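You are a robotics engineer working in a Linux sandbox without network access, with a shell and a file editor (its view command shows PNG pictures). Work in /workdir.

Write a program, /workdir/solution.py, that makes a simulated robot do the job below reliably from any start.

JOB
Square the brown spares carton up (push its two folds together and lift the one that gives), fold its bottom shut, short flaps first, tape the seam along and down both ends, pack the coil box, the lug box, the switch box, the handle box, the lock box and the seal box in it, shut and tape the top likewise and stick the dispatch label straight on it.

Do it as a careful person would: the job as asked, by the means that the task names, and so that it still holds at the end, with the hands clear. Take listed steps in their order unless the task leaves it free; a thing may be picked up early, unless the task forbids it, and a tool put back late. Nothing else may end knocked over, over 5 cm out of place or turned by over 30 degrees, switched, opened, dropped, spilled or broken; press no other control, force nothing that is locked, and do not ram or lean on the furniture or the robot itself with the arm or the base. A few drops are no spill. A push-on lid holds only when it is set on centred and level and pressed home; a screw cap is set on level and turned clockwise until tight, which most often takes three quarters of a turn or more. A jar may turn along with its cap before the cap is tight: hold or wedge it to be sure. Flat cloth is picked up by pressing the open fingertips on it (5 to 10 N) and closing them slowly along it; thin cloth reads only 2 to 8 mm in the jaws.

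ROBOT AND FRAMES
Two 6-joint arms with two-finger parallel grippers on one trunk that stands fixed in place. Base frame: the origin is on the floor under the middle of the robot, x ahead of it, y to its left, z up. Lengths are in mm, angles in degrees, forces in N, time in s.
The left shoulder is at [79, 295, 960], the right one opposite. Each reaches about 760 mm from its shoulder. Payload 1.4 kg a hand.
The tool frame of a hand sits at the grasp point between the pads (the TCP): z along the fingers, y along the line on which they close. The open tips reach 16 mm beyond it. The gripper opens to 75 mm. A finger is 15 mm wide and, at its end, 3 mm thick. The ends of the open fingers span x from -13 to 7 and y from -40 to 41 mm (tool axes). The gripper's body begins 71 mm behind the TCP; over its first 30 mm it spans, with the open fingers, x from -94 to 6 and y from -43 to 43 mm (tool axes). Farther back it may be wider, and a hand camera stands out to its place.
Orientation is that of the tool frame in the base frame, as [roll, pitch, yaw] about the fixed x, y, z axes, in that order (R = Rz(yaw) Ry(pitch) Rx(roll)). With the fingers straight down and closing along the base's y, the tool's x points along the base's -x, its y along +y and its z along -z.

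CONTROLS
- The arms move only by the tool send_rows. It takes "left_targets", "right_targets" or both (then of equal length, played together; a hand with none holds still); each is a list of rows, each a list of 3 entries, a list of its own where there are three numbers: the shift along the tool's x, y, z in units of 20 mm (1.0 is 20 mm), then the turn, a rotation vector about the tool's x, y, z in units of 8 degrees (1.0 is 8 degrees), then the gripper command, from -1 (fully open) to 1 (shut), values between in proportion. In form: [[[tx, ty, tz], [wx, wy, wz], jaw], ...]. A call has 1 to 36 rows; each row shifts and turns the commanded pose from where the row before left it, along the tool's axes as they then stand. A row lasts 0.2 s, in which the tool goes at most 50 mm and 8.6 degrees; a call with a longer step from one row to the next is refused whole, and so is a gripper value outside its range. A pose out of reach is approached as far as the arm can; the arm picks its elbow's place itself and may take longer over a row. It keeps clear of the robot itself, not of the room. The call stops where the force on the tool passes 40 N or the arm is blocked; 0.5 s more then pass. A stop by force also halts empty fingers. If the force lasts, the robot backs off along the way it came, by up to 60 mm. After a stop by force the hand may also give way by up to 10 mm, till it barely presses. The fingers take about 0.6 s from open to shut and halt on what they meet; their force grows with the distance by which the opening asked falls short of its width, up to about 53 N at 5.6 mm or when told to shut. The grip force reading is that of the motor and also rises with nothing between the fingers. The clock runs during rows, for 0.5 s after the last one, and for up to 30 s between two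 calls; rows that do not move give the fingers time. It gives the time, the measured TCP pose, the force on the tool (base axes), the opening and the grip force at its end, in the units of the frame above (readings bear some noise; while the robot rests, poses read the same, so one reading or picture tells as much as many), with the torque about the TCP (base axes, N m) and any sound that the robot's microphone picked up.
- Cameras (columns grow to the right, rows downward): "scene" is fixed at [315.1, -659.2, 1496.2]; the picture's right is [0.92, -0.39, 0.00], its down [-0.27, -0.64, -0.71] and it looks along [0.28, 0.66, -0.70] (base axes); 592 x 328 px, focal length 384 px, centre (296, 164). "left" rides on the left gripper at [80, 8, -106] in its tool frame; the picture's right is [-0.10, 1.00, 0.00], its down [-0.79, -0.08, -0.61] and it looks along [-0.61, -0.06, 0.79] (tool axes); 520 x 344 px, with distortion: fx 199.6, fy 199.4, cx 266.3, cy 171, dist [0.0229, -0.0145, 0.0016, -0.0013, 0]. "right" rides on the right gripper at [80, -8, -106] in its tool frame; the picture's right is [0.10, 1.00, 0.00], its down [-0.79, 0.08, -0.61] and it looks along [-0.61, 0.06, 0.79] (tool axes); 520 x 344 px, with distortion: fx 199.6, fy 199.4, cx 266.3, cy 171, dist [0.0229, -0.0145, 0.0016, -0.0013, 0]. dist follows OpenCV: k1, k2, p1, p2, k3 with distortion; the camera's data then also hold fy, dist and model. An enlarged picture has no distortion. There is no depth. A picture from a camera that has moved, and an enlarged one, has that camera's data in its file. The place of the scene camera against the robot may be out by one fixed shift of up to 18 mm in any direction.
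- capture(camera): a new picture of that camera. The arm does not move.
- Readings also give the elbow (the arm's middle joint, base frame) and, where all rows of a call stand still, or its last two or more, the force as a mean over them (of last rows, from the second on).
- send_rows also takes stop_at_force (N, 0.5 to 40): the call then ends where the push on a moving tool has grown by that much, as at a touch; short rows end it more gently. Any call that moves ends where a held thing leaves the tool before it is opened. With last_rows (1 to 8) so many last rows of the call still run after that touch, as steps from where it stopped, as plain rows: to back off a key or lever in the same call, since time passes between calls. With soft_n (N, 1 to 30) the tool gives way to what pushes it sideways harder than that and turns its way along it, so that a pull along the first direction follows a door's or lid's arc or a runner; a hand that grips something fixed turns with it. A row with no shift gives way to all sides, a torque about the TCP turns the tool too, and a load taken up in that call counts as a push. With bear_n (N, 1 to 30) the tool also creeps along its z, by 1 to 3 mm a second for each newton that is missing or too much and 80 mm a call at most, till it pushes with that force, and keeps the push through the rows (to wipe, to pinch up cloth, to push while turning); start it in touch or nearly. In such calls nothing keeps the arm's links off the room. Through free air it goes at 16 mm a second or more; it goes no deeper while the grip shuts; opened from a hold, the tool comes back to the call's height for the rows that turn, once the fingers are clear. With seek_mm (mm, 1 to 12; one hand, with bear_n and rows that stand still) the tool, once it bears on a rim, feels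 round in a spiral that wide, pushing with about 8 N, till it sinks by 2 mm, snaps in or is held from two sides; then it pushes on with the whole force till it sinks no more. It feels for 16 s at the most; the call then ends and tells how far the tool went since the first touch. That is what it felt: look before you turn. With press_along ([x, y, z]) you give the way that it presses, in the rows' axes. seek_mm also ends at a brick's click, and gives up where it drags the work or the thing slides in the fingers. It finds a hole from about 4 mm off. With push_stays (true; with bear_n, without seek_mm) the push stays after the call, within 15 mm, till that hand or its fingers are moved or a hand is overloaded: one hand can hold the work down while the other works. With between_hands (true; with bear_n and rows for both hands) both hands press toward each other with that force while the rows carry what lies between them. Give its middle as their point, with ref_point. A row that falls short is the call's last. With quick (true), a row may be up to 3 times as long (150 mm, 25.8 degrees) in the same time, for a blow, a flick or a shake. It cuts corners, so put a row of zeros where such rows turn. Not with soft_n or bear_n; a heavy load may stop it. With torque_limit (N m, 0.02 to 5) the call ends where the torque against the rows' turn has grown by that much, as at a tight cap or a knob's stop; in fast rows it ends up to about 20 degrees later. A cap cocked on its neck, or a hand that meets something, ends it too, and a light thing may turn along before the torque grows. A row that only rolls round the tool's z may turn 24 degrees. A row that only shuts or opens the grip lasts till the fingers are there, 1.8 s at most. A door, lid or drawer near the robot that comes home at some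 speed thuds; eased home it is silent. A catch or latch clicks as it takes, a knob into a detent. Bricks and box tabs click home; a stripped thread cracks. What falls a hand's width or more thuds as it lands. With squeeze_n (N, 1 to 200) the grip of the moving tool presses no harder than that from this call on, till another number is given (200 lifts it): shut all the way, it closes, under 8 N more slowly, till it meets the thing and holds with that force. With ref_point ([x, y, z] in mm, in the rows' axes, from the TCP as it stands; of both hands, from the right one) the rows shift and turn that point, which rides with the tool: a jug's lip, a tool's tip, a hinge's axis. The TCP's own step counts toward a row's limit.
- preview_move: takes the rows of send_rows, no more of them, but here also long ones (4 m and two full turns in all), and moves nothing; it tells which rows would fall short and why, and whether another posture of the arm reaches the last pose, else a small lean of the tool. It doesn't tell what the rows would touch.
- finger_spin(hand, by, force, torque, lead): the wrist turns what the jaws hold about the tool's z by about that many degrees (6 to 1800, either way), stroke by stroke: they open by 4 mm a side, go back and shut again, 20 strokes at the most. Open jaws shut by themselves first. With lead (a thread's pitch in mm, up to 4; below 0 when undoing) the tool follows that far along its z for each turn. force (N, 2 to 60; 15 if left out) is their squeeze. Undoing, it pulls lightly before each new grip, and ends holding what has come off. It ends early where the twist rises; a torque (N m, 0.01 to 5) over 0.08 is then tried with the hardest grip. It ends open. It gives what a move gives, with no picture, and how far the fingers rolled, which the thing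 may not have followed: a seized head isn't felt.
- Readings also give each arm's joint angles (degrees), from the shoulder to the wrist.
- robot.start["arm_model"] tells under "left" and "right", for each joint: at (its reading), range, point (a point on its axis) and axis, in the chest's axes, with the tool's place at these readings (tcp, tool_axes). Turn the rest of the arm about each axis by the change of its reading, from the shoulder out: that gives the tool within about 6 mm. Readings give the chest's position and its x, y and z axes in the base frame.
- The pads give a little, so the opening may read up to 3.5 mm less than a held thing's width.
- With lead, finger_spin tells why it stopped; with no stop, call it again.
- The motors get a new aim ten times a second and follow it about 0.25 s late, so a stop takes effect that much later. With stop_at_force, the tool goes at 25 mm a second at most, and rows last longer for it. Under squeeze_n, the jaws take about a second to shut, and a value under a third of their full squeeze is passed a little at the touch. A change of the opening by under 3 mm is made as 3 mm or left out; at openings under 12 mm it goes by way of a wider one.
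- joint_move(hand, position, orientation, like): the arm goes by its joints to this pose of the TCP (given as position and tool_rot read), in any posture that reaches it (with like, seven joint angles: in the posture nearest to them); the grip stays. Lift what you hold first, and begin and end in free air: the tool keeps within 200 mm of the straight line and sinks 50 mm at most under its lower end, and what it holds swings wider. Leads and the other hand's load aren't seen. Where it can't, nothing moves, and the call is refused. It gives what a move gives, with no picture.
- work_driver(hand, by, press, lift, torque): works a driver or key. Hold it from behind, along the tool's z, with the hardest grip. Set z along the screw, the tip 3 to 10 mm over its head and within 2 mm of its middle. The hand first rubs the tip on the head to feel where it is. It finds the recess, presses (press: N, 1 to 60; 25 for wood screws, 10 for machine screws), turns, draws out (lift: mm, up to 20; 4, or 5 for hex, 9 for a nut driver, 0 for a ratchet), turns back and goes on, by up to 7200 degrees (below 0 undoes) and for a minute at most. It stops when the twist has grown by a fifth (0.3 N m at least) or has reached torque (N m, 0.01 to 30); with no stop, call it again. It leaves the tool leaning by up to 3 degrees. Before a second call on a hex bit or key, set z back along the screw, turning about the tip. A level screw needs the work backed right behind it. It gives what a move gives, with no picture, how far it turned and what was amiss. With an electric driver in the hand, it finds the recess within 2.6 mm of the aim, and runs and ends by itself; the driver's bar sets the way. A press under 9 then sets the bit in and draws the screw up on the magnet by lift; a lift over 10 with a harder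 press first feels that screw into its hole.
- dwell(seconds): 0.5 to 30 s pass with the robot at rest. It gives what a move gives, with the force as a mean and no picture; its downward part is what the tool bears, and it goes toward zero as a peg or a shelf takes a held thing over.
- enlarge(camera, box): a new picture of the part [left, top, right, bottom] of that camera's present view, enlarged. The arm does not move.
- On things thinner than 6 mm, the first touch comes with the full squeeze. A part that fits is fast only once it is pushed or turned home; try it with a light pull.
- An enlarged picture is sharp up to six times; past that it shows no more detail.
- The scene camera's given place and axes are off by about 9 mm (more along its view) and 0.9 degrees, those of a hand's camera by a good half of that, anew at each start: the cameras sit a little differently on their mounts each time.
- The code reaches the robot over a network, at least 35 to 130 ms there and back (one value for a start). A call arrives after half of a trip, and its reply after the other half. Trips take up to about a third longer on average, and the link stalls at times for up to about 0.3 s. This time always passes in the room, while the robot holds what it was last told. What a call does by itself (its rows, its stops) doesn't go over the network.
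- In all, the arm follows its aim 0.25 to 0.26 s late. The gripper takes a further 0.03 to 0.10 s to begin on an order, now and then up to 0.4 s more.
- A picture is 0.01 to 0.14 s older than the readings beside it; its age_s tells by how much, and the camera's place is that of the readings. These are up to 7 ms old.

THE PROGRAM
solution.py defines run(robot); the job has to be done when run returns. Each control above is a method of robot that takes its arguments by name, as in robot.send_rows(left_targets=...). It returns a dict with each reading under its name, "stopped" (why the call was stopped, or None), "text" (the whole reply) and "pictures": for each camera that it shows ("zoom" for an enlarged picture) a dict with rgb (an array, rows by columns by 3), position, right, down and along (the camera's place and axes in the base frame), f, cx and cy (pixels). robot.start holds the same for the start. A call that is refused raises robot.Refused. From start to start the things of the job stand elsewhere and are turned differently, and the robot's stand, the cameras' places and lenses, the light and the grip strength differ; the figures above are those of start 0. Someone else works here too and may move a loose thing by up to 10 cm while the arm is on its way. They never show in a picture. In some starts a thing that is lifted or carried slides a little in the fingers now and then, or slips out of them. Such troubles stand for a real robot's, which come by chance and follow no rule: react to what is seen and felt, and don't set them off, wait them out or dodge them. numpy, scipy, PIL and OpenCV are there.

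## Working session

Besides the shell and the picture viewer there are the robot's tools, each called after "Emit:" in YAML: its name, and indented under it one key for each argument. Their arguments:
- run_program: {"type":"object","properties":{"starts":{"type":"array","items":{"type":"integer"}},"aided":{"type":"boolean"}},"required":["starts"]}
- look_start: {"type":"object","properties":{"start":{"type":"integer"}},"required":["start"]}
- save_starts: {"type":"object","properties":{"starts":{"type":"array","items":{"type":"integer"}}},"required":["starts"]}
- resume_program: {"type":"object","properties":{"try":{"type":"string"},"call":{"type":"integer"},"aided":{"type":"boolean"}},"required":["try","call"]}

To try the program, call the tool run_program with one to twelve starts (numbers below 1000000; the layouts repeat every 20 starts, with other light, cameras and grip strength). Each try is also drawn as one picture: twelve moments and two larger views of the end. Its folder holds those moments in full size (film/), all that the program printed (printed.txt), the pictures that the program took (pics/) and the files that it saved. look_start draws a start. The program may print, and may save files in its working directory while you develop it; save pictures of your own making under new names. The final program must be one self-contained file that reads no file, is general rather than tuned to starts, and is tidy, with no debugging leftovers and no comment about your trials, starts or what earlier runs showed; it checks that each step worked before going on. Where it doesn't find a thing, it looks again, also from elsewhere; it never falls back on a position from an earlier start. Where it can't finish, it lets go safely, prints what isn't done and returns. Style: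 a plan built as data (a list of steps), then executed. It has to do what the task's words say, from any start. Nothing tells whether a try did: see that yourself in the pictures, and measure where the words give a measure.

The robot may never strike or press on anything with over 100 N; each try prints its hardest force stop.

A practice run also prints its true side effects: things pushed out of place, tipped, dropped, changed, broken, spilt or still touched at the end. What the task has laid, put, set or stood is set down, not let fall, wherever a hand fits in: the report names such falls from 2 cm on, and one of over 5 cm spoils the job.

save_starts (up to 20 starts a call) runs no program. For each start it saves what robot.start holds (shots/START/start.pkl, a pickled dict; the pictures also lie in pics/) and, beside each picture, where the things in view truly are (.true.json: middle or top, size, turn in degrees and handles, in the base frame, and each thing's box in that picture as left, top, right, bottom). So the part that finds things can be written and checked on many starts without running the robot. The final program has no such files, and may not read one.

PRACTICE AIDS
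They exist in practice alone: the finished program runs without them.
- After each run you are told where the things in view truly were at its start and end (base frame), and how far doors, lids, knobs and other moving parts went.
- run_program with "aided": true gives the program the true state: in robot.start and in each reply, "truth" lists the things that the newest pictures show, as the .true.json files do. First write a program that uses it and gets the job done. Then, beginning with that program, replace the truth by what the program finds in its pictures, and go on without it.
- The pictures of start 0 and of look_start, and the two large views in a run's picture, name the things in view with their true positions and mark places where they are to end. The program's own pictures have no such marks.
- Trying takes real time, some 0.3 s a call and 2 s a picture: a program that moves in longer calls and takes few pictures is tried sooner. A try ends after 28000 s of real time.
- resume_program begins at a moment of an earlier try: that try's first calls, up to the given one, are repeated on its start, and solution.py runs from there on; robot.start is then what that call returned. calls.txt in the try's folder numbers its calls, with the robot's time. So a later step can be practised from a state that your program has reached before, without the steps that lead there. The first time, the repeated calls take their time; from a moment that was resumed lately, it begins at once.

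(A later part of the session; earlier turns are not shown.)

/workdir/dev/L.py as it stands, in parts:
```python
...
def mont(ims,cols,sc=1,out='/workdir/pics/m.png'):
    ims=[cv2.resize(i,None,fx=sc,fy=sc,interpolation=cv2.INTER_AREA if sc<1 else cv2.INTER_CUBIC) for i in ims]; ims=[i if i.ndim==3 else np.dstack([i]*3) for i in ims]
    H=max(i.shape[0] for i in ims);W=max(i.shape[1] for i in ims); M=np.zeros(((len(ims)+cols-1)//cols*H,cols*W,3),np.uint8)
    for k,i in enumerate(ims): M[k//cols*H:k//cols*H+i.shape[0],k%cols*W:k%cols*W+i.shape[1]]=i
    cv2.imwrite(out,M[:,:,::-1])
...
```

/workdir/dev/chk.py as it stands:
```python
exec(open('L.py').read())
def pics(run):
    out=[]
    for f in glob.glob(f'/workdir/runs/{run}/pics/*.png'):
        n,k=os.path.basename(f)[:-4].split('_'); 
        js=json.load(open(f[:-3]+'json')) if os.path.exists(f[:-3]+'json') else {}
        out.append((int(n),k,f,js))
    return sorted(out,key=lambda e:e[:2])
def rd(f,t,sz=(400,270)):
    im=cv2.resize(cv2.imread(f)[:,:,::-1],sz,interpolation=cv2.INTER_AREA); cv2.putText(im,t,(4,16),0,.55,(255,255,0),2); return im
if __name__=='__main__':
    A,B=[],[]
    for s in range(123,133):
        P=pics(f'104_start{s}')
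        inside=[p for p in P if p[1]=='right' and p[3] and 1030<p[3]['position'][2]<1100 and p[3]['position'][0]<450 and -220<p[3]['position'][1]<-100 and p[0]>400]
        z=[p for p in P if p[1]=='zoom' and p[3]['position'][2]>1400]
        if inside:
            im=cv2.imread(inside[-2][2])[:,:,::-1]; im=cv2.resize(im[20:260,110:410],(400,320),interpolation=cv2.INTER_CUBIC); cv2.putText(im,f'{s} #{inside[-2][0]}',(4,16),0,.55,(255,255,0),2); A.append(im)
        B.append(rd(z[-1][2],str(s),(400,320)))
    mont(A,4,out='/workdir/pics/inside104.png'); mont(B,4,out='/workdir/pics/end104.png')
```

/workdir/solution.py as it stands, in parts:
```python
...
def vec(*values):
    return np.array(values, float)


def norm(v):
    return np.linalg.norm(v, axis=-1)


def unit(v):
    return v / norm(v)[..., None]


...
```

View /workdir/pics/check105.png

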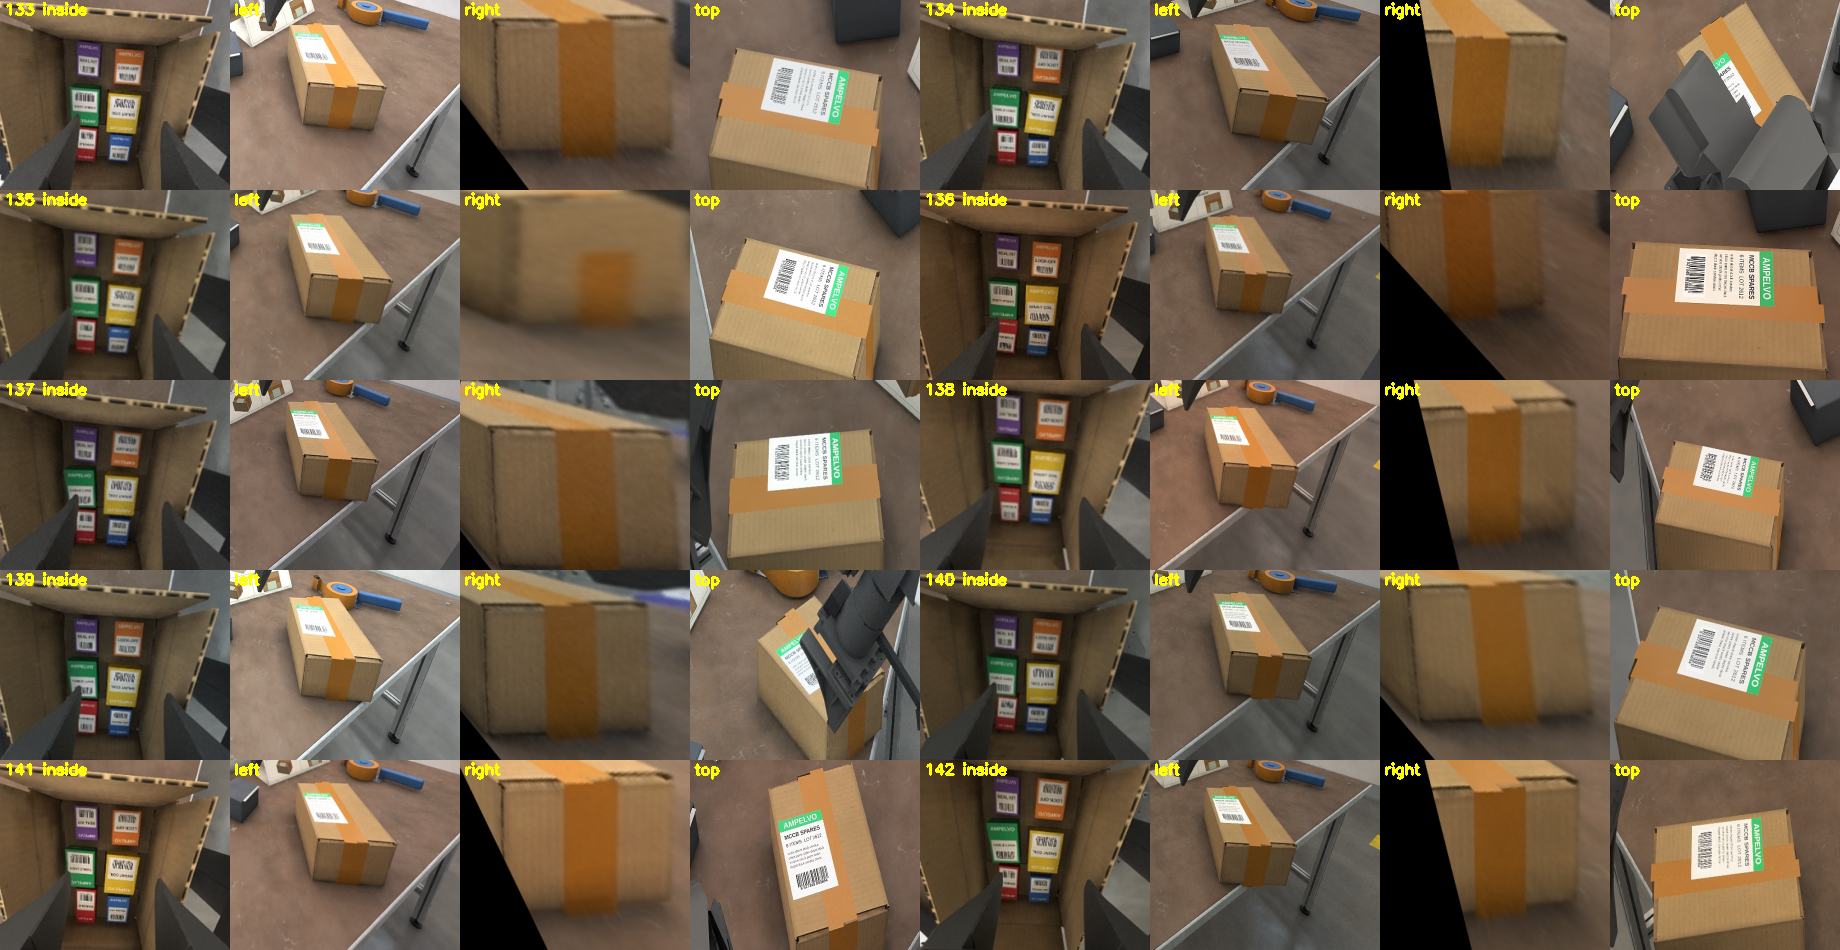

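```bash
cd /workdir/dev; cat > z2.py <<'EOF'
from chk import *
P=pics('105_start135'); c=vec(516,-203,792); n=unit(c-vec(330,-78,792))
S=[p for p in P if p[1]=='zoom' and p[3]['position'][2]>1300][-2]
H=[p for p in P if p[1] in('left','right') and unit(vec(*p[3]['position'])-c)@n>.45 and norm(vec(*p[3]['position'])-c)<430 and unit(c-p[3]['position'])@p[3]['along']>.6][-2:]
mont([rd(p[2],f'135 #{p[0]}',(520,360)) for p in [S]+H],3,out='/workdir/pics/right135.png')
EOF
python3 z2.py; rm -rf /workdir/__pycache__; cmp /workdir/solution.py cache/solution_104.py && echo unchanged
```

```text
unchanged
```

View /workdir/pics/right135.png

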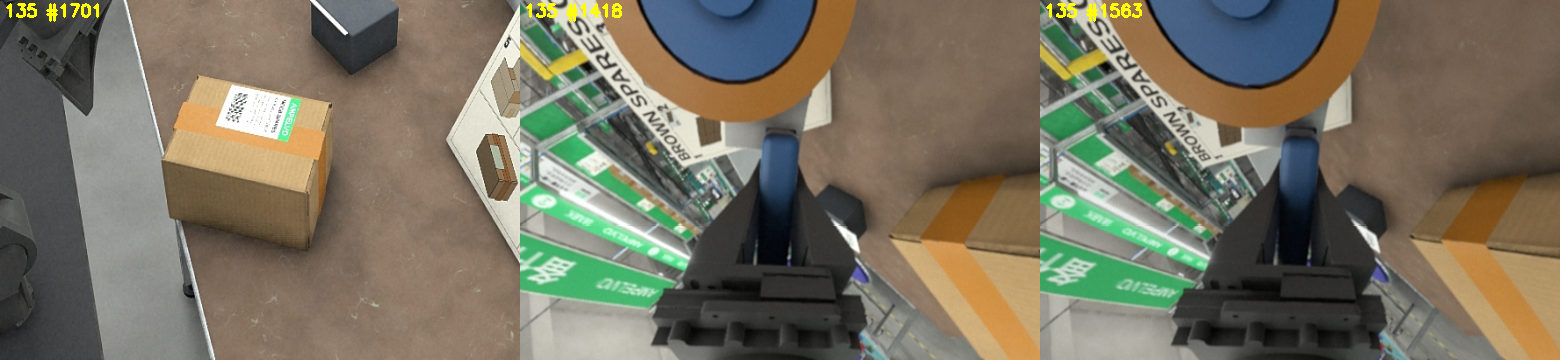

